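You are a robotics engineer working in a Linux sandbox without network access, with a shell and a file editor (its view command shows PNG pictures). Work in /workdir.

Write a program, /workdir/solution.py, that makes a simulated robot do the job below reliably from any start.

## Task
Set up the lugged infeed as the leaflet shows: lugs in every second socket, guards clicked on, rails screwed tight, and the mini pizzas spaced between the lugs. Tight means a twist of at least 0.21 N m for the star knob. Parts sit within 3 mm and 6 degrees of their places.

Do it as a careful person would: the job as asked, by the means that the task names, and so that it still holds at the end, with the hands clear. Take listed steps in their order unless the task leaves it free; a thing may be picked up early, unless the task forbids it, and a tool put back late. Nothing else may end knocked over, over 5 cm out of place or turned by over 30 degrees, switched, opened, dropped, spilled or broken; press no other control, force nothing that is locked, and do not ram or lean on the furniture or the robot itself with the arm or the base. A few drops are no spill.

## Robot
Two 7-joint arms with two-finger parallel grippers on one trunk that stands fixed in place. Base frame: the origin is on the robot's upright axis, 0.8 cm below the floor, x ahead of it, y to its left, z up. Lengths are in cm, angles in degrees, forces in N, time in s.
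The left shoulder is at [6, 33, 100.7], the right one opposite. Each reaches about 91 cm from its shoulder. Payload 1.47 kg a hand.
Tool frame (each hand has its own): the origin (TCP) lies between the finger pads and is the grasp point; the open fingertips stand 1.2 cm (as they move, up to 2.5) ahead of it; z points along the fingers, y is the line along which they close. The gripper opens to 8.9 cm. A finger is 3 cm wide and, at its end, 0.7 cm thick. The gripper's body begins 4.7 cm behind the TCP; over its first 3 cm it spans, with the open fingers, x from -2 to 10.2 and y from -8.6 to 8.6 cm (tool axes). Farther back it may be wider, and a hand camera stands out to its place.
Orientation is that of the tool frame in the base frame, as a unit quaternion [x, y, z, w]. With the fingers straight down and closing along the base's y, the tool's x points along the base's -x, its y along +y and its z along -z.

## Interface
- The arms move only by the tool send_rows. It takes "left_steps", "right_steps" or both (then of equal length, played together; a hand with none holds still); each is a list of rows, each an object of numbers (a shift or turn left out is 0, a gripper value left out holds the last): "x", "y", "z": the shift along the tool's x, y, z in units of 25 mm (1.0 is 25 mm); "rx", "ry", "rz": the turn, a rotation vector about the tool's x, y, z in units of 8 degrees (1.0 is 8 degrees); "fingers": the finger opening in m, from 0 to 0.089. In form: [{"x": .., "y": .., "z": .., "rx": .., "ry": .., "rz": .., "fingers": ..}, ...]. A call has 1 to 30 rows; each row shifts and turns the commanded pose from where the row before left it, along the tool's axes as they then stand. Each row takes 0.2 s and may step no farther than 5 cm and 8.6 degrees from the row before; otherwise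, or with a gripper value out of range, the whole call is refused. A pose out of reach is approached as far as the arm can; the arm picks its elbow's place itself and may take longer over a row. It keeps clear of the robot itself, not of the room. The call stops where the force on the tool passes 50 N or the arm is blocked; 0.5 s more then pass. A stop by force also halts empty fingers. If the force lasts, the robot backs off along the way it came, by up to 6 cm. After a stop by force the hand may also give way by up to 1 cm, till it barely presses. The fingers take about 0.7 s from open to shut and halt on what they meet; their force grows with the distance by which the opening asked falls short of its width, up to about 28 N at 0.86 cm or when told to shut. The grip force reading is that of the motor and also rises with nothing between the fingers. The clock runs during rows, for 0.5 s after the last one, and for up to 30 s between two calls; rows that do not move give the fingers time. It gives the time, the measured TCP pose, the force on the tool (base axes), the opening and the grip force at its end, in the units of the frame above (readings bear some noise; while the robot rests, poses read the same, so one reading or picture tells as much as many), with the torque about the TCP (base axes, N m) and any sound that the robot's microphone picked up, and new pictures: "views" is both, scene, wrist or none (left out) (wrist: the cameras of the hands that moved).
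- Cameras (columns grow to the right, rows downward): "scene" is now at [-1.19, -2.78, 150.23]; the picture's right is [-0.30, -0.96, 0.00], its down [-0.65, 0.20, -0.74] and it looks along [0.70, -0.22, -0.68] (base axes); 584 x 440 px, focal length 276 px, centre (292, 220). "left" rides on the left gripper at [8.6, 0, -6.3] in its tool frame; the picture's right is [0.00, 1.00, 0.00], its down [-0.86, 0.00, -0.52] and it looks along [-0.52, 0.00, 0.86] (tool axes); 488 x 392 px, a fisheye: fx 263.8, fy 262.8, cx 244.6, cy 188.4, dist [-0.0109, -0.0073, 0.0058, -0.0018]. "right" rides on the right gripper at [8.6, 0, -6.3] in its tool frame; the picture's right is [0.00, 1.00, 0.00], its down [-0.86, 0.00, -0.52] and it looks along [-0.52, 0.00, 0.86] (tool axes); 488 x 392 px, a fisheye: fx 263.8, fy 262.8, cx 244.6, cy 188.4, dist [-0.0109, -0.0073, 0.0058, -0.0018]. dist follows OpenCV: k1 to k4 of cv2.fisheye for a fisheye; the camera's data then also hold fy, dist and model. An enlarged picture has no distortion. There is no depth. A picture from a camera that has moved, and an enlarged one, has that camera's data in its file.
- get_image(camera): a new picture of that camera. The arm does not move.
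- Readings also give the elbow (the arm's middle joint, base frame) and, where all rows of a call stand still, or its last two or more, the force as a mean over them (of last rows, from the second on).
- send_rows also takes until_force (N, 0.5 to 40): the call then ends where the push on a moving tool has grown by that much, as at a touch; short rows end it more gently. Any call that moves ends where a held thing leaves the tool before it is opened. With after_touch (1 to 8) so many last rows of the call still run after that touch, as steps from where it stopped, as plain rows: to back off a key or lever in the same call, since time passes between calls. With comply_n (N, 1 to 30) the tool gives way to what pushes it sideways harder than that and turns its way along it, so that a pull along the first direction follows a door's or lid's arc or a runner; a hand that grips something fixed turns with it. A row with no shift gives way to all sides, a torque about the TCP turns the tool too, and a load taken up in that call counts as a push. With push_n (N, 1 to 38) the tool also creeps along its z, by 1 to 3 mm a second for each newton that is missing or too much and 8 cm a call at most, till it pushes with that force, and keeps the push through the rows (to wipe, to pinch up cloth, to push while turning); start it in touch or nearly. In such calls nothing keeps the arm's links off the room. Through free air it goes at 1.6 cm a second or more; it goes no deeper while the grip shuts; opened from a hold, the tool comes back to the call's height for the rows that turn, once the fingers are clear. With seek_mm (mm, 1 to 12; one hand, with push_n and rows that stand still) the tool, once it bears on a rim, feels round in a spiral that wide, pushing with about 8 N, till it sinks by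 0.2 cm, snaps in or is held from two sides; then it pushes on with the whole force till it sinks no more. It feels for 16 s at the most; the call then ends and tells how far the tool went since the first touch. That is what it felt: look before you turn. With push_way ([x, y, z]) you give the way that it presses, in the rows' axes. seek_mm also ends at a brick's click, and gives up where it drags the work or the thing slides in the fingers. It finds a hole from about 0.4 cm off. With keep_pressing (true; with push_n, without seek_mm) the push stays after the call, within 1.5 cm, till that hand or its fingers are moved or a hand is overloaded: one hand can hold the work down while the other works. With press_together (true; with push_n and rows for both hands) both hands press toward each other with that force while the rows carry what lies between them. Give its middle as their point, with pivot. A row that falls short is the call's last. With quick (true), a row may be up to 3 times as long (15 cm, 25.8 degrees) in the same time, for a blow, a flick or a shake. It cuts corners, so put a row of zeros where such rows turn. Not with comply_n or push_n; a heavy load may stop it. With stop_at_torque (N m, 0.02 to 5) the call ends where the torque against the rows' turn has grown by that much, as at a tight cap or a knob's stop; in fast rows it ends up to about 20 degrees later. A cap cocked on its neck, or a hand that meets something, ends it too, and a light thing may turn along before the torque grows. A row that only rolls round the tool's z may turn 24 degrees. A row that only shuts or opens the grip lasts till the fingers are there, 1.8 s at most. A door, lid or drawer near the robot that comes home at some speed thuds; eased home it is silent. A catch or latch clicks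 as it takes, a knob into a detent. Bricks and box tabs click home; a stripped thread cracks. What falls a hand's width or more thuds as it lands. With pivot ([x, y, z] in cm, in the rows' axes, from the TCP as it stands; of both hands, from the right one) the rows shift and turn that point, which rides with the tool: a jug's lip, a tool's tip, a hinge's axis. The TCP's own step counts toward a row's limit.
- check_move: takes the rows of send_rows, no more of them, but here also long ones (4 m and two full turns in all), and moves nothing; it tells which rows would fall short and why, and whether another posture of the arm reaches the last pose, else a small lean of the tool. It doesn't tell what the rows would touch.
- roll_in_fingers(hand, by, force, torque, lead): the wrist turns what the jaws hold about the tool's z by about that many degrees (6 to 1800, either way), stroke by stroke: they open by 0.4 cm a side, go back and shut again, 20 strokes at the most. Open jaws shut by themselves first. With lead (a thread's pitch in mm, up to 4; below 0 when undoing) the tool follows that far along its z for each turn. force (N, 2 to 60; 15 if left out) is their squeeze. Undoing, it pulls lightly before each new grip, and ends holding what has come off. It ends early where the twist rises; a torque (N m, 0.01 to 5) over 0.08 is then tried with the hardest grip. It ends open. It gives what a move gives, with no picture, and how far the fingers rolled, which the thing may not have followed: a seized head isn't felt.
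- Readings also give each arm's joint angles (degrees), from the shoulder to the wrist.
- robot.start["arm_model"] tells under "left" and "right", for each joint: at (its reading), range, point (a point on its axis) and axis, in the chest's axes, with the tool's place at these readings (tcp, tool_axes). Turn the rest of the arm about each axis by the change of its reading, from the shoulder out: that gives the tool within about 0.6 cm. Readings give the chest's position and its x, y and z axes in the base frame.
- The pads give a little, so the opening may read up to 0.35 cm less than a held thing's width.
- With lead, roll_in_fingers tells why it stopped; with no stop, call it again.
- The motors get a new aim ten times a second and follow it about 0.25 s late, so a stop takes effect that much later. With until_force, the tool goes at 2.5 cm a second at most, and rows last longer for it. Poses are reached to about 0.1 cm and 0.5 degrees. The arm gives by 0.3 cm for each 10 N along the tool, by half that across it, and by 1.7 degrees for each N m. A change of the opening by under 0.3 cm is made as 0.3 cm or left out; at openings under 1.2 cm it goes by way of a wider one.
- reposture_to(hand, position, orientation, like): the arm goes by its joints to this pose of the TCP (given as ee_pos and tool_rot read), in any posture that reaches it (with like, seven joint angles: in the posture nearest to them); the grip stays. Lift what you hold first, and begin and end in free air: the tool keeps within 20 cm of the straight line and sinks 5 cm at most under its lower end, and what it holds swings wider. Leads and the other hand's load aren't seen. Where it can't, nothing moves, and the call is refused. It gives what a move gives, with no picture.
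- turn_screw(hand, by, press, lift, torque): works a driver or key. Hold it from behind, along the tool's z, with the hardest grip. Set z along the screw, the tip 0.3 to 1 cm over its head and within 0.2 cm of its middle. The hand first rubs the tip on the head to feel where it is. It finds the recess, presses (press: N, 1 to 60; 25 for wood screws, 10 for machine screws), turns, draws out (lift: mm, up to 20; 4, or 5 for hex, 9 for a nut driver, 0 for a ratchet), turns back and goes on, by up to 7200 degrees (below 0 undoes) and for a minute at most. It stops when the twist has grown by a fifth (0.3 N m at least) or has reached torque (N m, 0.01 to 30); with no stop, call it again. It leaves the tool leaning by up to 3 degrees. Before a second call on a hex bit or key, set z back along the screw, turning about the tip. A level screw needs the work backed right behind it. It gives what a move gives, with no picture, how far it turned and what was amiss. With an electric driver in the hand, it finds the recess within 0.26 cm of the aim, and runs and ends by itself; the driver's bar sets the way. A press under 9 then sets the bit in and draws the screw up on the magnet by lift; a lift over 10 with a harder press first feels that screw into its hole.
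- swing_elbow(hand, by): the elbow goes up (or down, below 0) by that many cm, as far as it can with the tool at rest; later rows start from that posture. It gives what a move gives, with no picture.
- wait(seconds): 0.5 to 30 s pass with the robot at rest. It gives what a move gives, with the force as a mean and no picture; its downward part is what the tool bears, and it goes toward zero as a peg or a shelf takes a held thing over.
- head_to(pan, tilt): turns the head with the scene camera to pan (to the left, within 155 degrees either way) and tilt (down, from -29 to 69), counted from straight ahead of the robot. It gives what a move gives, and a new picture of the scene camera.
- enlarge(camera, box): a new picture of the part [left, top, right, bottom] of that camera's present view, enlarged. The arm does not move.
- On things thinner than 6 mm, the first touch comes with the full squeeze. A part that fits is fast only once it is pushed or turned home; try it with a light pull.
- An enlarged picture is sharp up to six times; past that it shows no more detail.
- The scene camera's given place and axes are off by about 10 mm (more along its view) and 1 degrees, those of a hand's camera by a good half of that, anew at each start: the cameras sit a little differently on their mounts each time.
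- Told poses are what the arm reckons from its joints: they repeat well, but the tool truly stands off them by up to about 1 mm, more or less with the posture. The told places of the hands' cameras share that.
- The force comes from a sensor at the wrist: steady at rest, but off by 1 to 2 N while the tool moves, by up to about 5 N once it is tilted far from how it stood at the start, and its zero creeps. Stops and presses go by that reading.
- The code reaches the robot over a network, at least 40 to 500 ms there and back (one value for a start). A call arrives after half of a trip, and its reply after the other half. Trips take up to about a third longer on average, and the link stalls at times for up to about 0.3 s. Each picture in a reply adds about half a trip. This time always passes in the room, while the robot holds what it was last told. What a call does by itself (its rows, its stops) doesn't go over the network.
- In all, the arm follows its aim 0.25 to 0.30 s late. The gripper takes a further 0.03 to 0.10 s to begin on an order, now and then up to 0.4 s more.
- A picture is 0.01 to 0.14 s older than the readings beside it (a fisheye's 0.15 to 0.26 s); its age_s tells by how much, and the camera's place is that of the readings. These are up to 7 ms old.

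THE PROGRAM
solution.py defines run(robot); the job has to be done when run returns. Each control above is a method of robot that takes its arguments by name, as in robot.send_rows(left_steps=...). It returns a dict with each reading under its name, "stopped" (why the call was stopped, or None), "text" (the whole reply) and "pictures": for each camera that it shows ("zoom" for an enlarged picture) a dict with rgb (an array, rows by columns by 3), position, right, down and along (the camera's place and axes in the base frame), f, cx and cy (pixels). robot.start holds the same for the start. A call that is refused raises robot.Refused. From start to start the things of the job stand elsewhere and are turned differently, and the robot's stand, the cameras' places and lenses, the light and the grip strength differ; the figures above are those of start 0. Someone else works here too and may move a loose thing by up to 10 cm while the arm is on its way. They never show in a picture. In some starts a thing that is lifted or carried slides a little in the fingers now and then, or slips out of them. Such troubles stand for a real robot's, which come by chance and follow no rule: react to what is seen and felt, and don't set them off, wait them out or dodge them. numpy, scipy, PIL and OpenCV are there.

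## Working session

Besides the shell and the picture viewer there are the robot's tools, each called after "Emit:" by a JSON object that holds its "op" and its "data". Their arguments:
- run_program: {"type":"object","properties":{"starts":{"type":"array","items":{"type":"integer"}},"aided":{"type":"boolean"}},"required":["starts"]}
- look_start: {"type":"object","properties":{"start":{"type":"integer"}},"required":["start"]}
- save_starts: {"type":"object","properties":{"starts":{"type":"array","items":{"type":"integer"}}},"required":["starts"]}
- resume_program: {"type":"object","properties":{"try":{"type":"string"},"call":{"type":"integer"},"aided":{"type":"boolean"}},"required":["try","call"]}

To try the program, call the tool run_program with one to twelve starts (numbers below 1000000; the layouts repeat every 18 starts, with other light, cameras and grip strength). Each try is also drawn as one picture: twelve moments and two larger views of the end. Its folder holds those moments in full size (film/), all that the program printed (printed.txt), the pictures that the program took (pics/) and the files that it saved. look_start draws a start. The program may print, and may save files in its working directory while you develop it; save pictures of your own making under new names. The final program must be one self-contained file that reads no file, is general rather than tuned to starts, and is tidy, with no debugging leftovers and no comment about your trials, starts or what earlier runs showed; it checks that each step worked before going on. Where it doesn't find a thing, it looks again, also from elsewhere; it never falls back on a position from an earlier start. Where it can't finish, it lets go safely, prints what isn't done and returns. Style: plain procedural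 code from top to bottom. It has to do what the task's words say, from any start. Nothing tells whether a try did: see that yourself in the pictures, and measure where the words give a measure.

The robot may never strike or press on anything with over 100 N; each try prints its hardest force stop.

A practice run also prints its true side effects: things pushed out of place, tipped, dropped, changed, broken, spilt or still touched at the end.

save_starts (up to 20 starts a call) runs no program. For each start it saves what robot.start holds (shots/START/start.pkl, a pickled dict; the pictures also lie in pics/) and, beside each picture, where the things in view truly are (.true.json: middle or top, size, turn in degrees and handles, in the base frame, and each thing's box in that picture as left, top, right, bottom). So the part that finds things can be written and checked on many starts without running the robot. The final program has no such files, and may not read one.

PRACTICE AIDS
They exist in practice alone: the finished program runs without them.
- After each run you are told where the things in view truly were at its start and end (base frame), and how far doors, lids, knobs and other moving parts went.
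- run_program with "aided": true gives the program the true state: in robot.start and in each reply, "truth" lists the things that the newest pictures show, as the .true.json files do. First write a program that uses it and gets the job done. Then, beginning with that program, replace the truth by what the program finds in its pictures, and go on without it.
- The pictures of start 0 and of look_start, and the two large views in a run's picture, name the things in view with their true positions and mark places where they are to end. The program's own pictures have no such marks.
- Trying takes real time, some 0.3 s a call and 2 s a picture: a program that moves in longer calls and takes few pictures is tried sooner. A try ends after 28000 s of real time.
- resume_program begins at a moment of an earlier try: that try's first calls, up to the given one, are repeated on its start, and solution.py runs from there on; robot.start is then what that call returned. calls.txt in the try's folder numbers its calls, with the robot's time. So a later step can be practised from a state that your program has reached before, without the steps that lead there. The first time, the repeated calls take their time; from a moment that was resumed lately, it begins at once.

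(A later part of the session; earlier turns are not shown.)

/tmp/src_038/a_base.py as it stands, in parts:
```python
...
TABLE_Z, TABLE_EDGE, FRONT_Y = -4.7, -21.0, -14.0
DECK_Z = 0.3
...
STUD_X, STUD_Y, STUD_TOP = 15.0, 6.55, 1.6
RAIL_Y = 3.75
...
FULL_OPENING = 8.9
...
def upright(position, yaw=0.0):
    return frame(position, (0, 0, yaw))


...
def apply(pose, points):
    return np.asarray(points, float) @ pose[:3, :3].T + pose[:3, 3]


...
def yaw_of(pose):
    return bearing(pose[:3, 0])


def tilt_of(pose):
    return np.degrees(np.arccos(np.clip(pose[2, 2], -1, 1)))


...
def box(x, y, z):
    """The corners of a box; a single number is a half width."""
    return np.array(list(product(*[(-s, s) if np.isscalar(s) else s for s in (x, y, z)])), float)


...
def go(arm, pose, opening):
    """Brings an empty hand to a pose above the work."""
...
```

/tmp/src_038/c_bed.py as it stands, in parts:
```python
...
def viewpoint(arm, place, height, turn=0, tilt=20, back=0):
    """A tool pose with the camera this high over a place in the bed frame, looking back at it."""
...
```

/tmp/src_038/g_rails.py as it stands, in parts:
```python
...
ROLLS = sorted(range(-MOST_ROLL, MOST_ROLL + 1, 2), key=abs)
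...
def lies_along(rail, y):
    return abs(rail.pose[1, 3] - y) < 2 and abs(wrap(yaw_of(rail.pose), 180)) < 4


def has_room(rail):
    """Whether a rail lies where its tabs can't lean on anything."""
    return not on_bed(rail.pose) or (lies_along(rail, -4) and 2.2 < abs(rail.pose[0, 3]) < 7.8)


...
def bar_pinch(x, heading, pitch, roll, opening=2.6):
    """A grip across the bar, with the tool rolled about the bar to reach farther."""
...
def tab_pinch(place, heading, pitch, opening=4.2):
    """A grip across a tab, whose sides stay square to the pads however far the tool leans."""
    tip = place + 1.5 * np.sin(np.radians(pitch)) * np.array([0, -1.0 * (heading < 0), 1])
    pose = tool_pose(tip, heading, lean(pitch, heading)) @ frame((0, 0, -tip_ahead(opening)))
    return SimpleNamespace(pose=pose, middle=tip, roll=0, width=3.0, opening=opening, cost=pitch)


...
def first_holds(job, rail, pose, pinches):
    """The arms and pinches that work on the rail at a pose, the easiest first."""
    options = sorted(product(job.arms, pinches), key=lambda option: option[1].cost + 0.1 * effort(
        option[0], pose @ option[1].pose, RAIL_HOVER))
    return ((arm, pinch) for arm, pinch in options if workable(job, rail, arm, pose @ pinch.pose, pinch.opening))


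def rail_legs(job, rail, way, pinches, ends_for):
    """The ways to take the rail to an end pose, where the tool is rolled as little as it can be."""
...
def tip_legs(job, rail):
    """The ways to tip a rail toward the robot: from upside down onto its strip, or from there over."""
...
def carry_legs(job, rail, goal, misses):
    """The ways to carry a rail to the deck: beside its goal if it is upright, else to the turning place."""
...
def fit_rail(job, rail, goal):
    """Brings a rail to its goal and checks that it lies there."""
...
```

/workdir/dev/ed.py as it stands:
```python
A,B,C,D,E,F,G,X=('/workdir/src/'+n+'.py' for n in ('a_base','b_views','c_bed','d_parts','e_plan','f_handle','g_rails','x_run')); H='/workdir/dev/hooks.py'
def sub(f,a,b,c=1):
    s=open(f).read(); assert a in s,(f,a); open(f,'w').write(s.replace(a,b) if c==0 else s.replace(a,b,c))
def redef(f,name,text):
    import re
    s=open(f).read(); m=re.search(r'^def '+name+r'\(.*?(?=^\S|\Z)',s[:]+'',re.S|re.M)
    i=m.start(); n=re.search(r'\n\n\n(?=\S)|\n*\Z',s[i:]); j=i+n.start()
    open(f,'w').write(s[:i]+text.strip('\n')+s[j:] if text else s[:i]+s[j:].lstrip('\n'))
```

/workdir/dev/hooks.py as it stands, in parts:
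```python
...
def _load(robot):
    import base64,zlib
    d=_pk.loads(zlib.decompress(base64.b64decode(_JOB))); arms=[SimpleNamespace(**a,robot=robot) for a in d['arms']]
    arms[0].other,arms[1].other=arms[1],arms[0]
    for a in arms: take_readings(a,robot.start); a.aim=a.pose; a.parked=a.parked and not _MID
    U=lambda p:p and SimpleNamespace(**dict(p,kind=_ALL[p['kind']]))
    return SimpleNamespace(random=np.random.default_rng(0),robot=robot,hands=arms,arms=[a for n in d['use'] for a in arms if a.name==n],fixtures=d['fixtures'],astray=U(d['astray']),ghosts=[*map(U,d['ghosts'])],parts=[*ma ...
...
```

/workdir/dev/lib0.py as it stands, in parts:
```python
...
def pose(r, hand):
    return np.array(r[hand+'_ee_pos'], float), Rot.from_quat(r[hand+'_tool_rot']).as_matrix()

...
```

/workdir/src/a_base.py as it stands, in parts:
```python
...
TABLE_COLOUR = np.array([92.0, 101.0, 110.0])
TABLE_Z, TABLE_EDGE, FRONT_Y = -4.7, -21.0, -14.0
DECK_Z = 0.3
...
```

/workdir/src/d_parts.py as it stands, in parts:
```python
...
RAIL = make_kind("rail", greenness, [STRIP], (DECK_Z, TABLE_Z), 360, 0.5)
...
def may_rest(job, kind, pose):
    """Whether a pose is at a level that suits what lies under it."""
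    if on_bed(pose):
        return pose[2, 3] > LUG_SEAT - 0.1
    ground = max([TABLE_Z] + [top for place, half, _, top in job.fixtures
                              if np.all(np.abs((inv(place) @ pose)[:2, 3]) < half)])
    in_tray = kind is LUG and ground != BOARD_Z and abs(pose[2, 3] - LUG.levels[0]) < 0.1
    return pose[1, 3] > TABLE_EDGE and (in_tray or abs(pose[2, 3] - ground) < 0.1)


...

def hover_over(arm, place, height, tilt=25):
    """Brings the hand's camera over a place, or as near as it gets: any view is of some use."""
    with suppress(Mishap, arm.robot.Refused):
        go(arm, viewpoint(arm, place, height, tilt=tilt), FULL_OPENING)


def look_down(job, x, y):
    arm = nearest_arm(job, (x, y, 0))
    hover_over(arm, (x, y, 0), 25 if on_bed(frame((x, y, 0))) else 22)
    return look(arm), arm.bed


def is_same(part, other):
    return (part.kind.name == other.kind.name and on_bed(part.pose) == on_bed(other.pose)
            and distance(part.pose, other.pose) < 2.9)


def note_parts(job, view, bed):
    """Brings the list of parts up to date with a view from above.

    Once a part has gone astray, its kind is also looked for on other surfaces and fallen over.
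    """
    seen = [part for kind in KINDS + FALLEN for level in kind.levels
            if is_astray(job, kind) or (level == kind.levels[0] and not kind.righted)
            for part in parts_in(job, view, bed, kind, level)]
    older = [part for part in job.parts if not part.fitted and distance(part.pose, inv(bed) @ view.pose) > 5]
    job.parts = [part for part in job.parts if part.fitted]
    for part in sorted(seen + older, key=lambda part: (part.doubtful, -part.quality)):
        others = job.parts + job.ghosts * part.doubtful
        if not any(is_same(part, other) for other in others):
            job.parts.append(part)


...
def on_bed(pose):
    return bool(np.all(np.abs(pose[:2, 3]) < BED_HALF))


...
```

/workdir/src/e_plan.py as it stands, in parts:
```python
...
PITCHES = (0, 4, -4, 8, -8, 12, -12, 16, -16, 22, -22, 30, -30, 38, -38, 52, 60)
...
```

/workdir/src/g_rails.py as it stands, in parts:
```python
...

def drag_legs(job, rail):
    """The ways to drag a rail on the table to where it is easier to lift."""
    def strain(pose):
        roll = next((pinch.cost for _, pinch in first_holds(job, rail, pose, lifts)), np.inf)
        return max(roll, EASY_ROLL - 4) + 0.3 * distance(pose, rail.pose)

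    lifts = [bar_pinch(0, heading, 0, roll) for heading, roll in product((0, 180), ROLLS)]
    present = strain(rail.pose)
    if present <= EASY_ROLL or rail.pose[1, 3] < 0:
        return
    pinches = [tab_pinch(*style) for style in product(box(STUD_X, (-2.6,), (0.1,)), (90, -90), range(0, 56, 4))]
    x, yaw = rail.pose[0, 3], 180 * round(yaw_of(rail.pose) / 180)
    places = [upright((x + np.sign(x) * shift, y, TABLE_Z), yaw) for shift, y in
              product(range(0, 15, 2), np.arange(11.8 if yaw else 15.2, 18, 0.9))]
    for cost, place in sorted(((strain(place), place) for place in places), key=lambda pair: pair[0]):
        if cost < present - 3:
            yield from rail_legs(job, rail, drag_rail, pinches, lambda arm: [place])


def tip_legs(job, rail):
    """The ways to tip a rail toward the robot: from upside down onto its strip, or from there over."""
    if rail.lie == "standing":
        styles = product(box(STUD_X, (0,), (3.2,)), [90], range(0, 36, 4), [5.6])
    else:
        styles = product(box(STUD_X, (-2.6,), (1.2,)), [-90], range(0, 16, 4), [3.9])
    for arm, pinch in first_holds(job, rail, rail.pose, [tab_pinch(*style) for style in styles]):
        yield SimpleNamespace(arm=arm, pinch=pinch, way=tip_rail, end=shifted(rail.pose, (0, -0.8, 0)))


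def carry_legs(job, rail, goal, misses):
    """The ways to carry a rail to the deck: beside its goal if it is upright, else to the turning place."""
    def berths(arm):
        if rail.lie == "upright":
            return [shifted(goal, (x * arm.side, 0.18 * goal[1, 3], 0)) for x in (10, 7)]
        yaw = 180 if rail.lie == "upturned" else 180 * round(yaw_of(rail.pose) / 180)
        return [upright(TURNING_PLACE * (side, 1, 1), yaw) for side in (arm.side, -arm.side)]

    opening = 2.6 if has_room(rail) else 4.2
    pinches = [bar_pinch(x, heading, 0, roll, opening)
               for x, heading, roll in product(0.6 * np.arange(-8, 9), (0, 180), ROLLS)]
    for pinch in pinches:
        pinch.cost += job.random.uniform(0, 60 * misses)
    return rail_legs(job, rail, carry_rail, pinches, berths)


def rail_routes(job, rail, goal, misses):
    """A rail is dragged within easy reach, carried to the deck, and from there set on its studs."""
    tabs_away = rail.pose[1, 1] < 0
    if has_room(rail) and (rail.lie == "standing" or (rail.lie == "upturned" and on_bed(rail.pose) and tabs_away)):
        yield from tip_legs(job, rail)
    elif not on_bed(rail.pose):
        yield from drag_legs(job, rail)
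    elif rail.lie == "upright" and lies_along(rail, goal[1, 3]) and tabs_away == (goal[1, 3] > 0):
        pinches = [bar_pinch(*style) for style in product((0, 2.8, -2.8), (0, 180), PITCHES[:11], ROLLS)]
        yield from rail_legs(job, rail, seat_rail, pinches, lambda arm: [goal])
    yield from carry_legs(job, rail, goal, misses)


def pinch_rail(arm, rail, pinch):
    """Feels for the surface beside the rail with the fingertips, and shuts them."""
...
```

```bash
cd /workdir && dev/L 038_start73 1641 1800 210
```

```text
1641 3910 look_down . -52 -6 -> (.,(66.95,-5.79,79.39 y-90.5 t0.0)) 
1641 3910 note_parts . . (66.95,-5.79,79.39 y-90.5 t0.0) -> None 
1641 3910 PRINT FAILED a knob was not found
1641 3910 > fit . pizza (-20.00,0.00,0.30 y0.0 t0.0) pepperoni 
1641 3910 route . pizza(40.72,6.48,-3.90 y-0.0 t0.0) (-20.00,0.00,0.30 y0.0 t0.0) 0 -> leg[right c48 grasp(0.00,0.00,2.50 y90.0 t180.0) end(-10.00,-14.00,-4.70 y45.0 t0.0) False ] 
1641 3910 > pick . right pizza(40.72,6.48,-3.90 y-0.0 t0.0) grasp(0.00,0.00,2.50 y90.0 t180.0) 
1648 3935 inspect . right pizza(40.72,6.48,-3.90 y-0.0 t0.0) -> None 
1648 3935 q 1.0
1648 3935 now pizza(40.78,6.52,-3.90 y-0.0 t0.0)
1648 3935 true [40.64 6.59 -3.05] 200.7 0
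1650 3941 close_on right 4.65 4.65 -> None at(40.87,6.54,-1.23 y90.0 t179.9) F[0.09 0.7 4.7 ] T[-0.22 0.04 0.02] w4.71 g3.1 J[-12 56 0 64 0 61 -11]
1650 3941 pick -> (-0.02,0.00,2.67 y90.0 t179.9) 
1650 3941 > put . right pizza(40.78,6.52,-3.90 y-0.0 t0.0) (-0.02,0.00,2.67 y90.0 t179.9) leg[right c48 grasp(0.00,0.00,2.50 y90.0 t180.0) end(-10.00,-14.00,-4.70 y45.0 t0.0) False ] 
1655 3955 carried (-10.04,-14.00,-1.09 y45.2 t0.7)
1658 3961 lower right (53.11,4.29,77.32 y44.3 t180.0) 3 0.10 -> 0.07 at(-10.03,-13.97,-1.96 y135.2 t179.5) F[0.48 1.71 3.3 ] T[-0.25 0.05 0.01] w4.71 g2.7 J[ 23 40 18 95 -15 47 3]
1660 3964 let_go right 5.90 -> None at(-10.03,-13.95,2.02 y135.2 t179.5) F[-0.11 0.8 2.1 ] T[-0.11 -0.02 0.01] w5.87 g0.0 J[ 22 37 19 94 -14 52 2]
1661 3964 inspect . right pizza(-10.00,-14.00,-4.70 y45.2 t0.0) -> None 
1661 3964 q 1.0
1661 3964 now pizza(-10.00,-13.96,-4.70 y45.2 t0.0)
1661 3964 true [-10.12 -14. -3.85] 240.7 0
1661 3964 route . pizza(-10.00,-13.96,-4.70 y45.2 t0.0) (-20.00,0.00,0.30 y0.0 t0.0) 0 -> leg[left c23 grasp(0.00,0.00,2.50 y15.0 t180.0) end(-20.00,0.00,0.30 y75.0 t0.0) True 0] 
1661 3964 > pick . left pizza(-10.00,-13.96,-4.70 y45.2 t0.0) grasp(0.00,0.00,2.50 y15.0 t180.0) 
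1669 3978 inspect . left pizza(-10.00,-13.96,-4.70 y45.2 t0.0) -> None 
1669 3978 q 1.0
1669 3978 now pizza(-10.01,-13.99,-4.70 y45.2 t0.0)
1669 3978 true [-10.06 -13.94 -3.89] 240.5 0
1671 3983 close_on left 4.65 4.65 -> None at(-9.97,-14.01,-2.07 y60.4 t179.7) F[-0.3 -0.3 0.8] T[-0.03 -0.09 -0.03] w4.77 g2.6 J[ 30 31 1 109 -1 40 2]
1671 3983 pick -> (0.01,0.00,2.63 y15.2 t179.7) 
1671 3983 > put . left pizza(-10.01,-13.99,-4.70 y45.2 t0.0) (0.01,0.00,2.63 y15.2 t179.7) leg[left c23 grasp(0.00,0.00,2.50 y15.0 t180.0) end(-20.00,0.00,0.30 y75.0 t0.0) True 0] 
1673 3988 STOP stopped in row 1: FORCED the held thing left the tool
1674 3989 PRINT Trying again, since the part is not in the fingers.
1676 3992 let_go left 7.75 -> None at(-9.98,-14.07,4.82 y75.1 t179.7) F[-0.3 -0.3 -1.3] T[-0.01 -0.06 -0.04] w7.75 g0.1 J[ 32 24 -1 107 1 49 16]
1680 3996 look_down . -10.02 -14.01 -> (.,(66.95,-5.79,79.39 y-90.5 t0.0)) 
1680 3996 note_parts . . (66.95,-5.79,79.39 y-90.5 t0.0) -> None 
1689 4010 best_posture list3 (66.95,-5.79,79.39 y-90.5 t0.0) pizza(-10.08,-14.01,-4.70 y0.0 t0.0)?1.00 -> (1.00,(-10.04,-14.03,-4.70 y0.0 t0.0),pizza) 
1689 4010 examine . pizza(-10.08,-14.01,-4.70 y0.0 t0.0)?1.00 0.66 -> None 
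1689 4010 now pizza(-10.04,-14.03,-4.70 y0.0 t0.0)
1689 4010 true [-10.12 -14. -3.85] 242.7 0
1689 4010 route . pizza(-10.04,-14.03,-4.70 y0.0 t0.0) (-20.00,0.00,0.30 y0.0 t0.0) 1 -> leg[left c23 grasp(0.00,0.00,2.50 y60.0 t180.0) end(-20.00,0.00,0.30 y30.0 t0.0) True 0] 
1689 4010 > pick . left pizza(-10.04,-14.03,-4.70 y0.0 t0.0) grasp(0.00,0.00,2.50 y60.0 t180.0) 
1694 4021 inspect . left pizza(-10.04,-14.03,-4.70 y0.0 t0.0) -> None 
1694 4021 q 1.0
1694 4021 now pizza(-10.03,-14.02,-4.70 y0.0 t0.0)
1694 4021 true [-10.06 -13.94 -3.89] 242.5 0
1696 4027 close_on left 4.65 4.65 -> None at(-10.04,-14.03,-2.06 y59.9 t179.9) F[-0.99 -1.01 1.7 ] T[-0.02 -0.08 -0.04] w4.67 g2.5 J[ 31 31 1 109 -1 40 1]
1696 4027 pick -> (0.01,0.00,2.64 y59.9 t179.9) 
1696 4027 > put . left pizza(-10.03,-14.02,-4.70 y0.0 t0.0) (0.01,0.00,2.64 y59.9 t179.9) leg[left c23 grasp(0.00,0.00,2.50 y60.0 t180.0) end(-20.00,0.00,0.30 y30.0 t0.0) True 0] 
1698 4032 STOP stopped in row 13: FORCED the held thing left the tool
1699 4034 PRINT Trying again, since the part is not in the fingers.
1701 4037 let_go left 7.83 -> None at(-19.97,-10.50,8.07 y90.1 t180.0) F[-0.4 -0.2 -1.4] T[-0.01 -0.1 -0.04] w7.85 g0.1 J[ 26 19 -7 108 3 53 18]
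1705 4041 look_down . -19.97 -10.53 -> (.,(66.95,-5.79,79.39 y-90.5 t0.0)) 
1705 4041 note_parts . . (66.95,-5.79,79.39 y-90.5 t0.0) -> None 
1715 4056 best_posture list3 (66.95,-5.79,79.39 y-90.5 t0.0) pizza(-20.01,-12.31,-4.70 y0.0 t0.0)?1.00 -> (1.00,(-19.97,-12.36,-4.70 y0.0 t0.0),pizza) 
1715 4056 examine . pizza(-20.01,-12.31,-4.70 y0.0 t0.0)?1.00 0.66 -> None 
1715 4056 now pizza(-19.97,-12.36,-4.70 y0.0 t0.0)
1715 4056 true [-20.04 -12.31 -3.85] -86.3 0
1715 4056 route . pizza(-19.97,-12.36,-4.70 y0.0 t0.0) (-20.00,0.00,0.30 y0.0 t0.0) 2 -> leg[left c31 grasp(0.00,0.00,2.50 y90.0 t180.0) end(-20.00,0.00,0.30 y0.0 t0.0) True 0] 
1715 4056 > pick . left pizza(-19.97,-12.36,-4.70 y0.0 t0.0) grasp(0.00,0.00,2.50 y90.0 t180.0) 
1720 4067 inspect . left pizza(-19.97,-12.36,-4.70 y0.0 t0.0) -> None 
1720 4067 q 1.0
1720 4067 now pizza(-19.95,-12.24,-4.70 y0.0 t0.0)
1720 4067 true [-19.97 -12.24 -3.89] -86.5 0
1722 4072 close_on left 4.65 4.65 -> None at(-19.94,-12.22,-2.05 y89.9 t179.9) F[-0.3 -0.2 0.9] T[-0.03 -0.05 -0.05] w4.77 g3.1 J[ 26 27 -5 116 4 37 18]
1722 4072 pick -> (-0.03,0.00,2.65 y89.9 t179.9) 
1722 4072 > put . left pizza(-19.95,-12.24,-4.70 y0.0 t0.0) (-0.03,0.00,2.65 y89.9 t179.9) leg[left c31 grasp(0.00,0.00,2.50 y90.0 t180.0) end(-20.00,0.00,0.30 y0.0 t0.0) True 0] 
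1723 4075 STOP stopped in row 6 (left hand): the held thing left the tool; the commanded pose is now the measured one
1724 4076 PRINT Trying again, since the part is not in the fingers.
1726 4079 let_go left 5.84 -> None at(-19.98,-12.22,4.90 y89.9 t179.9) F[-0.3 -0.2 -1.3] T[-0.02 -0.08 -0.03] w5.83 g0.0 J[ 26 19 -6 114 2 47 18]
1730 4083 look_down . -19.94 -12.20 -> (.,(66.95,-5.79,79.39 y-90.5 t0.0)) 
1730 4083 note_parts . . (66.95,-5.79,79.39 y-90.5 t0.0) -> None 
1739 4096 best_posture list3 (66.95,-5.79,79.39 y-90.5 t0.0) pizza(-19.99,-12.28,-4.70 y0.0 t0.0)?1.00 -> (1.00,(-19.95,-12.31,-4.70 y0.0 t0.0),pizza) 
1739 4096 examine . pizza(-19.99,-12.28,-4.70 y0.0 t0.0)?1.00 0.66 -> None 
1739 4096 now pizza(-19.95,-12.31,-4.70 y0.0 t0.0)
1739 4096 true [-20.04 -12.31 -3.85] -80.3 0
1739 4096 route . pizza(-19.95,-12.31,-4.70 y0.0 t0.0) (-20.00,0.00,0.30 y0.0 t0.0) 3 -> leg[left c25 grasp(0.00,0.00,2.50 y105.0 t180.0) end(-20.00,0.00,0.30 y-15.0 t0.0) True 0] 
1739 4096 > pick . left pizza(-19.95,-12.31,-4.70 y0.0 t0.0) grasp(0.00,0.00,2.50 y105.0 t180.0) 
1746 4109 inspect . left pizza(-19.95,-12.31,-4.70 y0.0 t0.0) -> None 
1746 4109 q 1.0
1746 4109 now pizza(-19.97,-12.21,-4.70 y0.0 t0.0)
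1746 4109 true [-19.97 -12.24 -3.89] -80.5 0
1748 4114 close_on left 4.65 4.65 -> None at(-19.92,-12.22,-2.11 y105.2 t179.5) F[-0.3 -0.2 1. ] T[-0.02 -0.07 -0.03] w4.77 g2.6 J[ 24 27 -3 116 2 37 34]
1748 4114 pick -> (-0.00,0.00,2.59 y105.2 t179.5) 
1748 4114 > put . left pizza(-19.97,-12.21,-4.70 y0.0 t0.0) (-0.00,0.00,2.59 y105.2 t179.5) leg[left c25 grasp(0.00,0.00,2.50 y105.0 t180.0) end(-20.00,0.00,0.30 y-15.0 t0.0) True 0] 
1751 4122 carried (-20.05,-0.04,3.39 y-14.9 t0.1)
1754 4127 STOP stopped in row 6 (left hand): the held thing left the tool; the commanded pose is now the measured one
1756 4130 lower left (67.14,14.21,82.28 y-0.5 t180.0) 3 0.10 -> -0.04 at(-20.07,0.00,2.85 y90.3 t179.7) F[ 0.01 -0.7 1.1 ] T[-0.04 -0.04 -0.04] w4.77 g2.2 J[18 42 -1 81 1 57 16]
1758 4133 let_go left 5.90 -> None at(-20.05,-0.06,6.78 y90.3 t179.7) F[-0.2 -0. -1.4] T[-0.04 -0.06 -0.04] w5.93 g0.0 J[18 39 -1 79 1 62 16]
1762 4137 inspect . left pizza(-20.00,0.00,0.30 y-14.9 t0.0) -> None 
1762 4137 q 1.0
1762 4137 now pizza(-20.02,-0.07,0.30 y-14.9 t0.0)
1762 4137 true [-20.09 -0.04 1.11] 263.5 0
1762 4137 fit -> pizza(-20.00,0.00,0.30 y0.0 t0.0) 
1762 4137 > fit . pizza (-10.00,0.00,0.30 y0.0 t0.0) spinach 
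1762 4137 route . pizza(40.74,-1.58,-3.90 y-0.0 t0.0) (-10.00,0.00,0.30 y0.0 t0.0) 0 -> leg[right c31 grasp(-0.01,-0.05,2.60 y75.0 t176.0) end(-10.00,0.00,0.30 y15.0 t0.0) True 0] 
1762 4137 > pick . right pizza(40.74,-1.58,-3.90 y-0.0 t0.0) grasp(-0.01,-0.05,2.60 y75.0 t176.0) 
1771 4150 inspect . right pizza(40.74,-1.58,-3.90 y-0.0 t0.0) -> None 
1771 4150 q 1.0
1771 4150 now pizza(40.79,-1.45,-3.90 y-0.0 t0.0)
1771 4150 true [40.74 -1.41 -3.05] 150.7 0
1773 4155 close_on right 4.65 4.65 -> None at(40.73,-1.44,-1.13 y75.4 t175.8) F[0.39 0.5 2.7 ] T[-0.1 0.08 0.02] w4.71 g4.0 J[-13 36 0 99 0 40 2]
1773 4155 pick -> (-0.19,0.00,2.76 y75.4 t175.8) 
1773 4155 > put . right pizza(40.79,-1.45,-3.90 y-0.0 t0.0) (-0.19,0.00,2.76 y75.4 t175.8) leg[right c31 grasp(-0.01,-0.05,2.60 y75.0 t176.0) end(-10.00,0.00,0.30 y15.0 t0.0) True 0] 
1778 4171 carried (-10.05,0.05,3.14 y14.7 t0.3)
1781 4176 lower right (67.10,4.12,82.42 y-0.7 t176.0) 3 0.10 -> -0.02 at(-10.04,0.05,3.05 y90.1 t175.8) F[0.6 0.41 3.4 ] T[-0.14 0.02 0. ] w4.71 g2.7 J[ 27 59 11 53 -12 66 37]
1783 4179 let_go right 5.90 -> None at(-10.03,-0.25,6.88 y90.1 t175.8) F[0.4 0.4 1.3] T[-0.08 0.07 0.01] w5.87 g0.1 J[ 27 56 11 51 -12 70 37]
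1787 4183 inspect . right pizza(-10.00,0.00,0.30 y14.7 t0.0) -> None 
1787 4183 q 1.0
1787 4183 now pizza(-10.01,0.11,0.30 y14.7 t0.0)
1787 4183 true [-10.19 0.1 1.15] 165.7 0
1787 4183 fit -> pizza(-10.00,0.00,0.30 y0.0 t0.0) 
1787 4183 > fit . pizza (0.00,0.00,0.30 y0.0 t0.0) pepperoni 
1787 4183 route . pizza(40.71,-9.15,-3.90 y-0.0 t0.0) (0.00,0.00,0.30 y0.0 t0.0) 0 -> leg[right c23 grasp(0.00,0.00,2.50 y75.0 t180.0) end(0.00,0.00,0.30 y15.0 t0.0) True 0] 
1787 4183 > pick . right pizza(40.71,-9.15,-3.90 y-0.0 t0.0) grasp(0.00,0.00,2.50 y75.0 t180.0) 
1796 4198 inspect . right pizza(40.71,-9.15,-3.90 y-0.0 t0.0) -> None 
1796 4198 q 1.0
1796 4198 now pizza(40.84,-9.16,-3.90 y-0.0 t0.0)
1796 4198 true [40.72 -9.01 -3.55] 1.7 4
```

```bash
cd /workdir && cat > /tmp/e.py <<'EOF'
exec(open('dev/ed.py').read())
sub(A,"TABLE_Z, TABLE_EDGE, FRONT_Y = -4.7, -21.0, -14.0","TABLE_Z, TABLE_EDGE, FRONT_Y, LEAFLET_Y = -4.7, -21.0, -14.0, 28.0")
sub(D,"    return pose[1, 3] > TABLE_EDGE and (in_tray or abs(pose[2, 3] - ground) < 0.1)",
"""    at_hand = TABLE_EDGE < pose[1, 3] < LEAFLET_Y - 4 and abs(pose[0, 3]) < 62
    return at_hand and (in_tray or abs(pose[2, 3] - ground) < 0.1)""")
redef(D,'hover_over','''
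def hover_over(arm, place, height, tilt=25):
    """Brings the hand's camera over a place, or as near as it gets: any view is of some use.

    The hand stays short of the leaflet, and upright enough to keep the forearm off the work.
    """
    place = np.minimum(place, (np.inf, LEAFLET_Y - 8, np.inf))
    inward = (apply(inv(arm.bed), arm.shoulder) - place) * (1, 1, 0)
    poses = (viewpoint(arm, place + share * inward, height, tilt=tilt)
             for share in np.arange(0, 1, 0.02))
    with suppress(Mishap, arm.robot.Refused):
        go(arm, next(pose for pose in poses if tilt_of(pose) > 130), FULL_OPENING)
''')
sub(D,"""    job.parts = [part for part in job.parts if part.fitted]
    for part in sorted(seen""","""    for part in seen:
        part.stuck = any(other.stuck for other in job.parts if is_same(part, other))
    job.parts = [part for part in job.parts if part.fitted]
    for part in sorted(seen""")
sub(G,'''def drag_legs(job, rail):''','''def tab_pinches(rail, pitches):
    if rail.lie == "standing":
        styles = product(box(STUD_X, (0,), (3.2,)), [90], pitches, [5.6])
    else:
        styles = product(box(STUD_X, (-2.6,), (0.1,)), (90, -90), pitches)
    return [tab_pinch(*style) for style in styles]


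def drag_legs(job, rail):''')
sub(G,"""    pinches = [tab_pinch(*style) for style in product(box(STUD_X, (-2.6,), (0.1,)), (90, -90), range(0, 56, 4))]
    x, yaw = rail.pose[0, 3], 180 * round(yaw_of(rail.pose) / 180)
    places = [upright((x + np.sign(x) * shift, y, TABLE_Z), yaw) for shift, y in
              product(range(0, 15, 2), np.arange(11.8 if yaw else 15.2, 18, 0.9))]
""","""    pinches = tab_pinches(rail, range(0, 56, 4))
    x, yaw = rail.pose[0, 3], 180 * round(yaw_of(rail.pose) / 180)
    nearest = 11.8 if yaw or rail.lie == "standing" else 15.2
    places = [upright((x + np.sign(x) * shift, y, TABLE_Z), yaw)
              for shift, y in product(range(0, 15, 2), np.arange(nearest, 18, 0.9))]
""")
sub(G,"""    if rail.lie == "standing":
        styles = product(box(STUD_X, (0,), (3.2,)), [90], range(0, 36, 4), [5.6])
    else:
        styles = product(box(STUD_X, (-2.6,), (1.2,)), [-90], range(0, 16, 4), [3.9])
    for arm, pinch in first_holds(job, rail, rail.pose, [tab_pinch(*style) for style in styles]):
""","""    pinches = tab_pinches(rail, range(0, 36, 4))
    if rail.lie == "upturned":
        pinches = [tab_pinch(tab, -90, pitch, 3.9)
                   for tab, pitch in product(box(STUD_X, (-2.6,), (1.2,)), range(0, 16, 4))]
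    for arm, pinch in first_holds(job, rail, rail.pose, pinches):
""")
redef(G,'rail_routes','''
def rail_routes(job, rail, goal, misses):
    """A rail is dragged within easy reach, carried to the deck, righted and set on its studs."""
    tabs_away, y = rail.pose[1, 1] < 0, goal[1, 3]
    if not on_bed(rail.pose):
        yield from drag_legs(job, rail)
    elif has_room(rail) and (rail.lie == "standing" or (rail.lie == "upturned" and tabs_away)):
        yield from tip_legs(job, rail)
    elif rail.lie == "upright" and lies_along(rail, y) and tabs_away == (y > 0):
        styles = product((0, 2.8, -2.8), (0, 180), PITCHES[:11], ROLLS)
        pinches = [bar_pinch(*style) for style in styles]
        yield from rail_legs(job, rail, seat_rail, pinches, lambda arm: [goal])
    yield from carry_legs(job, rail, goal, misses)
''')
sub(G,'opening = 2.6 if has_room(rail) else 4.2','opening = 2.6 if has_room(rail) and rail.lie != "standing" else 4.2')
EOF
python3 /tmp/e.py; cat dev/resume.sh dev/build.sh dev/drops.py; ls runs/038_start73/job5*.pkl runs/038_start73/job6*.pkl; grep -n "blocked" runs/038*/log.txt | cut -c1-170 | grep -v "start73"; grep -h " go \| travel \| lower \| close_on" runs/034*/log.txt runs/038*/log.txt | grep -o "at([^)]*)" | awk -F't' '{gsub(/\)/,"",$3); if ($3<128) print}' | wc -l
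```

```text
#!/bin/bash
# resume.sh RUN PKL script [mid]
cd /workdir; python3 - <<P
import pickle,zlib,base64,numpy as np
d=pickle.load(open('runs/$1/$2.pkl','rb'))
open('/tmp/job.py','w').write('_MID=${4:-0}\n_JOB=%r\n'%base64.b64encode(zlib.compress(pickle.dumps(d))))
P
dev/build.sh /tmp/job.py $3
#!/bin/bash
cd /workdir; cat src/[a-y]_*.py "$@" dev/hooks.py > solution.py; python3 -c "import ast;ast.parse(open('solution.py').read())"; python3 -m pyflakes solution.py 2>/dev/null | head; wc -l solution.py


_DROPS={'lug':3,'guard':2,'rail':1,'knob':2,'pizza':2}
_P=0.45
def _tolerant(fn):
    def w(job,*a):
        try: return fn(job,*a)
        except Unfinished as e:
            print('FAILED',e); job.parts=[p for p in job.parts if p.fitted or not (p.doubtful or p.stuck or p.kind.righted or on_bed(p.pose))]; job.astray=None
            if a[0] is PIZZA: raise
    return w
fit=_tolerant(fit)
runs/038_start73/job515.pkl
runs/038_start73/job537.pkl
runs/038_start73/job558.pkl
runs/038_start73/job585.pkl
runs/038_start73/job619.pkl
runs/038_start73/job623.pkl
runs/038_start73/job644.pkl
runs/038_start73/job662.pkl
runs/038_start73/job681.pkl
runs/038_start75/log.txt:2097:2308   6590     STOP stopped in row 26 (right hand): the arm was blocked; the commanded pose is now the measured one
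runs/038_start75/log.txt:2226:2461   7059      STOP stopped in row 1 (left hand): the arm was blocked (hand on something outside); the commanded pose is now the measured 
runs/038_start75/log.txt:2589:2870   8271     STOP stopped in row 26 (right hand): the arm was blocked; the commanded pose is now the measured one
runs/038_start75/log.txt:2590:2871   8272     STOP stopped in row 2 (right hand): the arm was blocked; the commanded pose is now the measured one
runs/038_start75/log.txt:2709:3011   8702     STOP stopped in row 25 (right hand): the arm was blocked; the commanded pose is now the measured one
runs/038_start75/log.txt:2710:3012   8703     STOP stopped in row 2 (right hand): the arm was blocked; the commanded pose is now the measured one
runs/038_start75/log.txt:2712:3016   8707     STOP stopped in row 2 (right hand): the arm was blocked; the commanded pose is now the measured one
runs/038_start75/log.txt:2748:3063   8849      STOP stopped in row 8 (right hand): the arm was blocked (hand on something outside); the commanded pose is now the measured
runs/038_start78/log.txt:513: 543    987    STOP stopped in row 13 (right hand): the arm was blocked; the commanded pose is now the measured one
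runs/038_start78/log.txt:531: 562   1016    STOP stopped in row 13 (right hand): the arm was blocked; the commanded pose is now the measured one
runs/038_start78/log.txt:549: 581   1045    STOP stopped in row 14 (right hand): the arm was blocked; the commanded pose is now the measured one
runs/038_start78/log.txt:567: 602   1077    STOP stopped in row 14 (right hand): the arm was blocked; the commanded pose is now the measured one
runs/038_start78/log.txt:585: 621   1106    STOP stopped in row 14 (right hand): the arm was blocked (hand on something outside); the commanded pose is now the measured o
runs/038_start78/log.txt:603: 640   1136    STOP stopped in row 14 (right hand): the arm was blocked; the commanded pose is now the measured one
runs/038_start78/log.txt:621: 659   1165    STOP stopped in row 14 (right hand): the arm was blocked (hand on something outside); the commanded pose is now the measured o
runs/038_start78/log.txt:639: 680   1195    STOP stopped in row 14 (right hand): the arm was blocked (hand on something outside); the commanded pose is now the measured o
runs/038_start78/log.txt:657: 701   1226    STOP stopped in row 14 (right hand): the arm was blocked; the commanded pose is now the measured one
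runs/038_start78/log.txt:675: 721   1255    STOP stopped in row 14 (right hand): the arm was blocked (hand on something outside); the commanded pose is now the measured o
runs/038_start78/log.txt:693: 740   1283    STOP stopped in row 14 (right hand): the arm was blocked; the commanded pose is now the measured one
runs/038_start79/log.txt:976:1263   2262     STOP stopped in row 27 (right hand): the arm was blocked; the commanded pose is now the measured one
runs/038_start79/log.txt:978:1272   2271      STOP stopped in row 4 (right hand): the arm was blocked; the commanded pose is now the measured one
runs/038_start79/log.txt:986:1292   2305      STOP stopped in row 2 (right hand): the arm was blocked (hand on something outside); the commanded pose is now the measured 
runs/038_start79/log.txt:987:1294   2308      STOP stopped in row 7 (right hand): the arm was blocked (hand on something outside); the commanded pose is now the measured 
runs/038_start79/log.txt:1097:1401   2647     STOP stopped in row 26 (right hand): the arm was blocked; the commanded pose is now the measured one
runs/038_start79/log.txt:1099:1410   2656      STOP stopped in row 2 (right hand): the arm was blocked (forearm on something outside); the commanded pose is now the measu
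runs/038_start79/log.txt:1100:1412   2658      STOP stopped in row 3 (right hand): the arm was blocked (hand on something outside); the commanded pose is now the measured
runs/038_start79/log.txt:1210:1517   3013     STOP stopped in row 26 (right hand): the arm was blocked; the commanded pose is now the measured one
runs/038_start80/log.txt:1130:1416   2542      STOP stopped in row 5 (right hand): the arm was blocked; the commanded pose is now the measured one
runs/038_start80/log.txt:1294:1600   3018      STOP stopped in row 2 (left hand): the arm was blocked; the commanded pose is now the measured one
runs/038_start80/log.txt:1355:1664   3228      STOP stopped in row 7 (right hand): the arm was blocked; the commanded pose is now the measured one
31
```

```bash
cd /workdir && S(){ awk -v a=$2 -v b=$3 '$1>=a && $1<=b' runs/$1/log.txt | grep -v "  parts \|greenest" | sed 's/  */ /g' | cut -c1-220; echo; }; S 038_start78 515 565; S 038_start78 738 775;  S 038_start80 1412 1418; S 038_start80 1597 1602; S 038_start80 1662 1666;  S 038_start75 2455 2463; S 038_start75 3060 3064
```

```text
 517 944 go right (87.28,-29.53,80.82 y85.0 t154.0) 2.60 -> None at(23.46,16.95,2.60 y170.8 t154.1) F[ 0.87 0.84 -1. ] T[-0.04 0.12 0.06] w2.59 g0.1 J[ 4 70 -1 43 -4 42 -79]
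 519 951 lower right (87.28,-29.53,76.82 y85.0 t154.0) 3 0.60 -> -0.17 at(23.47,16.86,-1.66 y170.8 t154.1) F[ 1.17 0.91 -0.6 ] T[-0.1 0.15 0.07] w2.59 g0.1 J[ 4 74 -1 42 -4 38 -79]
 521 953 close_on right 1.40 -> None at(23.49,16.93,-1.66 y170.8 t154.0) F[1.5 1.29 1.9 ] T[-0.13 0.19 0.09] w1.43 g27.6 J[ 4 74 -1 42 -4 38 -79]
 521 953 > carry_rail right rleg[right x0.0 c26 r26 end(10.00,4.42,0.30 y180.0 t0.0)] 
 523 957 STOP stopped in row 2: FORCED the held thing left the tool
 524 958 PRINT Trying again, since the part is not in the fingers.
 526 961 let_go right 3.79 -> None at(23.24,15.19,9.76 y170.8 t154.2) F[ 1.5 1.29 -1. ] T[-0.1 0.21 0.1 ] w3.81 g0.0 J[ 4 57 0 55 -5 43 -79]
 530 967 go right (73.78,-30.78,86.64 y4.3 t135.0) 8.90 -> None at(23.70,3.39,8.37 y90.1 t134.9) F[ 1.82 1.57 -1.6 ] T[-0.02 0.22 0.23] w8.88 g0.0 J[ -4 31 6 115 2 -12 -6]
 533 971 travel right (84.79,-30.23,89.14 y4.3 t155.0) 4.80 -> None at(24.01,14.34,10.78 y89.9 t155.1) F[ 1.18 1.01 -0.7 ] T[-0.1 0.17 0.08] w8.88 g0.1 J[ 0 54 3 57 -2 44 -2]
 533 971 go right (84.79,-30.23,89.14 y4.3 t155.0) 8.90 -> None at(24.01,14.34,10.78 y89.9 t155.1) F[ 1.18 1.01 -0.7 ] T[-0.1 0.17 0.08] w8.88 g0.1 J[ 0 54 3 57 -2 44 -2]
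 534 971 survey_rail . rail(23.98,19.55,-4.70 y-10.0 t0.0) -> False 
 534 971 q 0.04
 534 971 locate_rail standing
 534 971 now rail(23.98,19.55,-4.70 y-10.0 t0.0)
 534 971 true [23.99 19.81 -2.21] -10.3 90
 534 971 > pinch_rail right rail(23.98,19.55,-4.70 y-10.0 t0.0) grasp(15.00,-1.15,5.83 y90.0 t148.0) 
 538 976 go right (87.32,-44.63,83.44 y-5.7 t148.0) 5.60 -> None at(38.58,15.77,5.10 y80.1 t148.3) F[ 1.76 0.67 -1.3 ] T[-0. 0.21 0.15] w5.59 g0.0 J[-9 64 2 53 0 32 -4]
 540 982 lower right (87.32,-44.63,79.44 y-5.7 t148.0) 3 0.60 -> -0.62 at(38.55,15.83,0.51 y80.2 t148.2) F[ 1.37 0.9 -1.3 ] T[-0.03 0.18 0.11] w5.59 g0.1 J[-9 69 2 52 0 28 -4]
 542 984 close_on right 3.00 -> None at(38.54,15.81,0.58 y80.3 t148.2) F[ 1.09 1.12 -1.5 ] T[ 0. 0.15 -0.08] w3.0 g27.8 J[-9 69 2 52 0 28 -4]
 542 984 > tip_rail right rleg[right x15.0 c32 r0 end(23.98,18.75,-4.70 y-10.0 t0.0)] 
 543 987 STOP stopped in row 13 (right hand): the arm was blocked; the commanded pose is now the measured one
 545 990 let_go right 4.20 -> None at(37.42,9.25,1.04 y81.2 t112.8) F[ 2.24 1.74 -2.4 ] T[0.18 0.11 0.28] w4.16 g0.1 J[-15 63 8 93 -3 -42 -7]
 549 995 go right (74.57,-31.00,86.64 y4.3 t135.0) 8.90 -> None at(24.00,4.13,8.29 y89.6 t135.1) F[ 1.42 1.5 -1.6 ] T[-0.01 0.18 0.18] w8.88 g0.1 J[ -4 32 7 113 2 -10 -7]
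 552 999 travel right (84.84,-30.38,89.14 y4.3 t155.0) 4.80 -> None at(24.13,14.46,10.80 y90.0 t155.2) F[ 1.18 1.01 -1.2 ] T[-0.07 0.18 0.09] w8.88 g0.0 J[ 2 54 0 57 1 44 -3]
 552 999 go right (84.84,-30.38,89.14 y4.3 t155.0) 8.90 -> None at(24.13,14.46,10.80 y90.0 t155.2) F[ 1.18 1.01 -1.2 ] T[-0.07 0.18 0.09] w8.88 g0.0 J[ 2 54 0 57 1 44 -3]
 553 999 survey_rail . rail(24.13,19.59,-4.70 y-10.0 t0.0) -> False 
 553 999 q 0.03
 553 999 locate_rail standing
 553 999 now rail(24.13,19.59,-4.70 y-10.0 t0.0)
 553 999 true [23.98 19.71 -2.21] -10.3 90
 553 999 > pinch_rail right rail(24.13,19.59,-4.70 y-10.0 t0.0) grasp(15.00,-1.15,5.83 y90.0 t148.0) 
 557 1004 go right (87.36,-44.77,83.44 y-5.7 t148.0) 5.60 -> None at(38.74,15.84,5.11 y79.9 t148.0) F[ 1.82 1.47 -1.7 ] T[-0.08 0.23 0.14] w5.59 g0.0 J[-8 64 -1 52 4 32 -5]
 559 1010 lower right (87.36,-44.77,79.44 y-5.7 t148.0) 3 0.60 -> -0.63 at(38.75,15.87,0.50 y79.9 t148.0) F[ 1.27 0.91 -1.5 ] T[0.01 0.15 0.1 ] w5.59 g0.1 J[-8 69 -1 51 4 28 -5]
 561 1012 close_on right 3.00 -> None at(38.74,15.84,0.62 y79.9 t148.0) F[ 0.56 0.76 -0.6 ] T[-0.03 0.1 0.25] w3.0 g28.2 J[-8 69 0 51 4 28 -5]
 561 1012 > tip_rail right rleg[right x15.0 c32 r0 end(24.13,18.79,-4.70 y-10.0 t0.0)] 
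 562 1016 STOP stopped in row 13 (right hand): the arm was blocked; the commanded pose is now the measured one
 564 1018 let_go right 4.20 -> None at(37.49,9.20,0.99 y79.5 t112.4) F[ 2.54 1.81 -2.5 ] T[0.22 0.12 0.33] w4.16 g0.1 J[-17 63 11 93 -3 -42 -10]

 739 1280 close_on right 3.00 -> None at(39.55,14.58,0.76 y79.1 t152.1) F[0.99 1.13 0.5 ] T[-0.16 0.02 0.04] w3.0 g27.9 J[-10 68 1 51 0 34 -3]
 739 1280 > tip_rail right rleg[right x15.0 c28 r0 end(25.02,17.68,-4.70 y-11.0 t0.0)] 
 740 1283 STOP stopped in row 14 (right hand): the arm was blocked; the commanded pose is now the measured one
 742 1286 let_go right 4.20 -> None at(38.22,7.43,0.52 y79.7 t109.5) F[ 2.54 1.81 -2.4 ] T[0.2 0.12 0.33] w4.16 g0.0 J[-16 64 8 96 -4 -49 -6]
 746 1291 go right (73.58,-32.12,86.64 y4.3 t135.0) 8.90 -> None at(25.06,3.08,8.34 y90.2 t135.0) F[ 1.94 1.86 -1.3 ] T[-0.07 0.24 0.23] w8.88 g0.0 J[ -8 31 8 116 -2 -12 -5]
 749 1296 travel right (83.85,-31.51,89.14 y4.3 t155.0) 4.80 -> None at(25.24,13.34,10.79 y90.2 t154.7) F[ 1.37 0.9 -1.1 ] T[-0.06 0.19 0.09] w8.88 g0.0 J[-3 51 7 63 -5 41 -2]
 749 1296 go right (83.85,-31.51,89.14 y4.3 t155.0) 8.90 -> None at(25.24,13.34,10.79 y90.2 t154.7) F[ 1.37 0.9 -1.1 ] T[-0.06 0.19 0.09] w8.88 g0.0 J[-3 51 7 63 -5 41 -2]
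 750 1296 survey_rail . rail(25.19,18.52,-4.70 y-11.0 t0.0) -> False 
 750 1296 q 0.04
 750 1296 locate_rail standing
 750 1296 now rail(25.19,18.52,-4.70 y-11.0 t0.0)
 750 1296 true [25. 18.63 -2.21] -11.3 90
 750 1296 > pinch_rail right rail(25.19,18.52,-4.70 y-11.0 t0.0) grasp(15.00,-1.01,5.81 y90.0 t152.0) 
 754 1301 go right (86.24,-45.87,83.42 y-6.7 t152.0) 5.60 -> None at(39.59,14.66,5.08 y79.3 t151.9) F[ 1.63 0.28 -1.3 ] T[0.02 0.24 0.11] w5.59 g0.1 J[-10 64 1 51 1 37 -3]
 757 1308 lower right (86.24,-45.87,79.42 y-6.7 t152.0) 3 0.60 -> -0.50 at(39.71,14.68,0.61 y79.3 t151.9) F[ 1.21 1.41 -1.3 ] T[-0.1 0.17 0.07] w5.59 g0.0 J[-10 68 1 50 1 33 -4]
 759 1310 close_on right 3.00 -> None at(39.71,14.66,0.73 y78.8 t151.8) F[ 1.29 1.11 -1.3 ] T[-0.09 0.17 0.23] w3.0 g27.8 J[-10 68 1 50 1 33 -3]
 759 1310 > tip_rail right rleg[right x15.0 c28 r0 end(25.19,17.72,-4.70 y-11.0 t0.0)] 
 760 1314 STOP stopped in row 14 (right hand): the force on the tool passed its limit at 50 N (the readings are from after the stop); the commanded pose is now the m
 762 1316 let_go right 4.20 -> None at(38.40,7.53,0.64 y78.2 t109.7) F[ 2.75 1.9 -2.6 ] T[0.23 0.1 0.34] w4.16 g0.0 J[-16 64 8 95 -4 -49 -6]
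 766 1322 go right (73.63,-32.28,86.64 y4.3 t135.0) 8.90 -> None at(25.22,3.11,8.34 y90.2 t135.2) F[ 2.04 1.85 -1.7 ] T[-0.03 0.25 0.24] w8.88 g0.1 J[ -8 31 8 116 -3 -11 -4]
 769 1325 travel right (83.67,-31.39,89.14 y4.3 t155.0) 4.80 -> None at(25.08,13.13,10.84 y89.9 t154.9) F[ 1.58 0.98 -1. ] T[-0.07 0.24 0.11] w8.88 g0.0 J[-3 51 7 64 -5 41 -1]
 769 1325 go right (83.67,-31.39,89.14 y4.3 t155.0) 8.90 -> None at(25.08,13.13,10.84 y89.9 t154.9) F[ 1.58 0.98 -1. ] T[-0.07 0.24 0.11] w8.88 g0.0 J[-3 51 7 64 -5 41 -1]
 770 1325 survey_rail . rail(25.06,18.35,-4.70 y-11.0 t0.0) -> True 
 770 1325 q 1.0
 770 1325 locate_rail upright
 770 1325 now rail(24.97,16.95,-4.70 y-10.9 t0.0)
 770 1325 true [24.54 15.15 -3.91] -11.3 0
 770 1325 > pinch_rail right rail(24.97,16.95,-4.70 y-10.9 t0.0) grasp(15.00,-3.71,2.89 y90.0 t152.0) 
 774 1331 go right (82.00,-45.46,80.51 y-6.6 t152.0) 4.20 -> None at(39.00,10.46,2.25 y79.0 t152.1) F[ 1.39 1.1 -1.3 ] T[-0.06 0.17 0.09] w4.16 g0.0 J[-10 54 1 73 2 25 -4]

1416 2542 STOP stopped in row 5 (right hand): the arm was blocked; the commanded pose is now the measured one
1417 2542 best_posture list3 (66.70,-2.72,79.28 y-90.4 t0.0) knob#6(13.18,32.10,-4.70 y100.7 t0.0)?0.52 -> (0.41,(12.83,28.86,-2.16 y168.0 t66.6),knob) 
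1417 2542 examine . knob#6(13.18,32.10,-4.70 y100.7 t0.0)?0.52 0.66 -> None 
1417 2542 now knob#6(13.18,32.10,-4.70 y100.7 t0.0)?0.52
1417 2542 true [15.13 6.51 2.12] -37.6 0

1598 3016 REFUSED reposture_to it found no way there; nothing moved
1600 3018 STOP stopped in row 2 (left hand): the arm was blocked; the commanded pose is now the measured one
1601 3018 best_posture list3 (66.71,-2.78,79.36 y-90.7 t0.0) knob#5(-18.29,33.46,-4.70 y139.7 t0.0)?0.56 -> (0.43,(-18.18,32.46,-3.29 y-151.3 t12.9),knob#6) 
1601 3018 examine . knob#5(-18.29,33.46,-4.70 y139.7 t0.0)?0.56 0.60 -> None 
1601 3018 now knob#5(-18.29,33.46,-4.70 y139.7 t0.0)?0.56
1601 3018 true [15.13 6.51 2.12] -37.6 0

1662 3226 travel right (92.12,-14.63,86.99 y-6.5 t127.3) 4.80 -> None at(11.72,25.56,7.67 y83.8 t127.6) F[-0.7 0.39 -0.4 ] T[ 0.01 -0.04 -0.06] w8.88 g0.2 J[16 75 -9 40 -4 14 23]
1662 3226 go right (92.12,-14.63,86.82 y-6.5 t127.3) 8.90 -> None at(11.72,25.56,7.67 y83.8 t127.6) F[-0.7 0.39 -0.4 ] T[ 0.01 -0.04 -0.06] w8.88 g0.2 J[16 75 -9 40 -4 14 23]
1664 3228 STOP stopped in row 7 (right hand): the arm was blocked; the commanded pose is now the measured one

2458 7054 REFUSED reposture_to it found no way there; nothing moved
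2461 7059 STOP stopped in row 1 (left hand): the arm was blocked (hand on something outside); the commanded pose is now the measured one

3061 8846 go right (91.20,-23.38,85.54 y-8.8 t139.3) 8.90 -> None at(8.88,25.25,7.53 y87.3 t139.1) F[-1.14 0.28 1.3 ] T[-0.16 -0.16 -0.1 ] w8.83 g0.0 J[10 71 -7 42 -3 27 20]
3063 8849 STOP stopped in row 8 (right hand): the arm was blocked (hand on something outside); the commanded pose is now the measured one
```

```bash
cd /workdir && cat > /tmp/r1.py <<'EOF'


def run(robot):
    job=_load(robot); far,near=[p for p in job.parts if p.kind is RAIL]
    if not far.fitted: fit_rail(job, far, upright((0,RAIL_Y,DECK_Z),180))
    else: fit_rail(job, near, upright((0,-RAIL_Y,DECK_Z),0))
EOF
dev/resume.sh 038_start78 job526 /tmp/r1.py
```

```text
2118 solution.py
```

Emit:
{"op": "resume_program", "data": {"try": "038_start78", "call": 526, "aided": true}}

```text
start 78: the program ran to its end; ended at 1071 s after 67 calls; force stops 0; side effects: none; picture: runs/039_start78/film.png
truly, at the start (base frame, cm): pusher lug middle [57.1, 33.9, 76.5], turned -86.0 degrees; pusher lug middle [57.4, 28.9, 76.5], turned -86.0 degrees; pusher lug middle [61.5, 34.3, 76.5], turned -86.0 degrees; pusher lug middle [61.9, 29.3, 76.5], turned -86.0 degrees; pusher lug middle [66.0, 34.6, 76.5], turned -86.0 degrees; pusher lug middle [66.4, 29.6, 76.5], turned -86.0 degrees; guide rail middle [83.8, 17.3, 74.4], turned -86.0 degrees; guide rail middle [86.6, -29.4, 74.4], turned -95.0 degrees; pepperoni mini pizza middle [58.0, -52.3, 75.2], turned -81.0 degrees; spinach mini pizza middle [76.6, -58.1, 75.2], turned 173.0 degrees; pepperoni mini pizza middle [59.3, -60.2, 75.2], turned 19.0 degrees; spinach mini pizza middle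 [65.9, -51.0, 75.2], turned 69.0 degrees; pepperoni mini pizza middle [73.8, -49.6, 75.2], turned 119.0 degrees; sprocket guard middle [55.7, 9.6, 74.6], turned -84.0 degrees; sprocket guard middle [56.3, -18.6, 74.6], turned -94.0 degrees; star knob middle [52.6, -3.8, 74.9], turned -152.0 degrees
truly, at the end (base frame, cm): pusher lug middle [66.8, 17.6, 79.2], turned -86.0 degrees; pusher lug middle [69.0, -12.3, 79.2], turned -86.0 degrees; pusher lug middle [67.6, 7.6, 79.2], turned -85.0 degrees; pusher lug middle [67.9, 2.6, 79.2], turned -86.0 degrees; pusher lug middle [68.3, -5.1, 78.8], turned -174.0 degrees; pusher lug middle [70.6, -32.2, 79.2], turned -86.0 degrees; guide rail middle [83.8, 17.3, 74.4], turned -86.0 degrees; guide rail middle [74.2, -6.8, 79.4], turned 94.0 degrees; pepperoni mini pizza middle [58.0, -52.3, 75.2], turned -81.0 degrees; spinach mini pizza middle [76.6, -58.1, 75.2], turned 173.0 degrees; pepperoni mini pizza middle [59.3, -60.2, 75.2], turned 19.0 degrees; spinach mini pizza middle [65.9, -51.0, 75.2], turned 69.0 degrees; pepperoni mini pizza middle [73.8, -49.6, 75.2], turned 119.0 degrees; sprocket guard middle [66.5, 21.5, 79.6], turned -86.0 degrees; sprocket guard middle [54.3, -23.4, 74.6], turned -96.0 degrees; star knob middle [52.6, -3.8, 74.9], turned -152.0 degrees
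```

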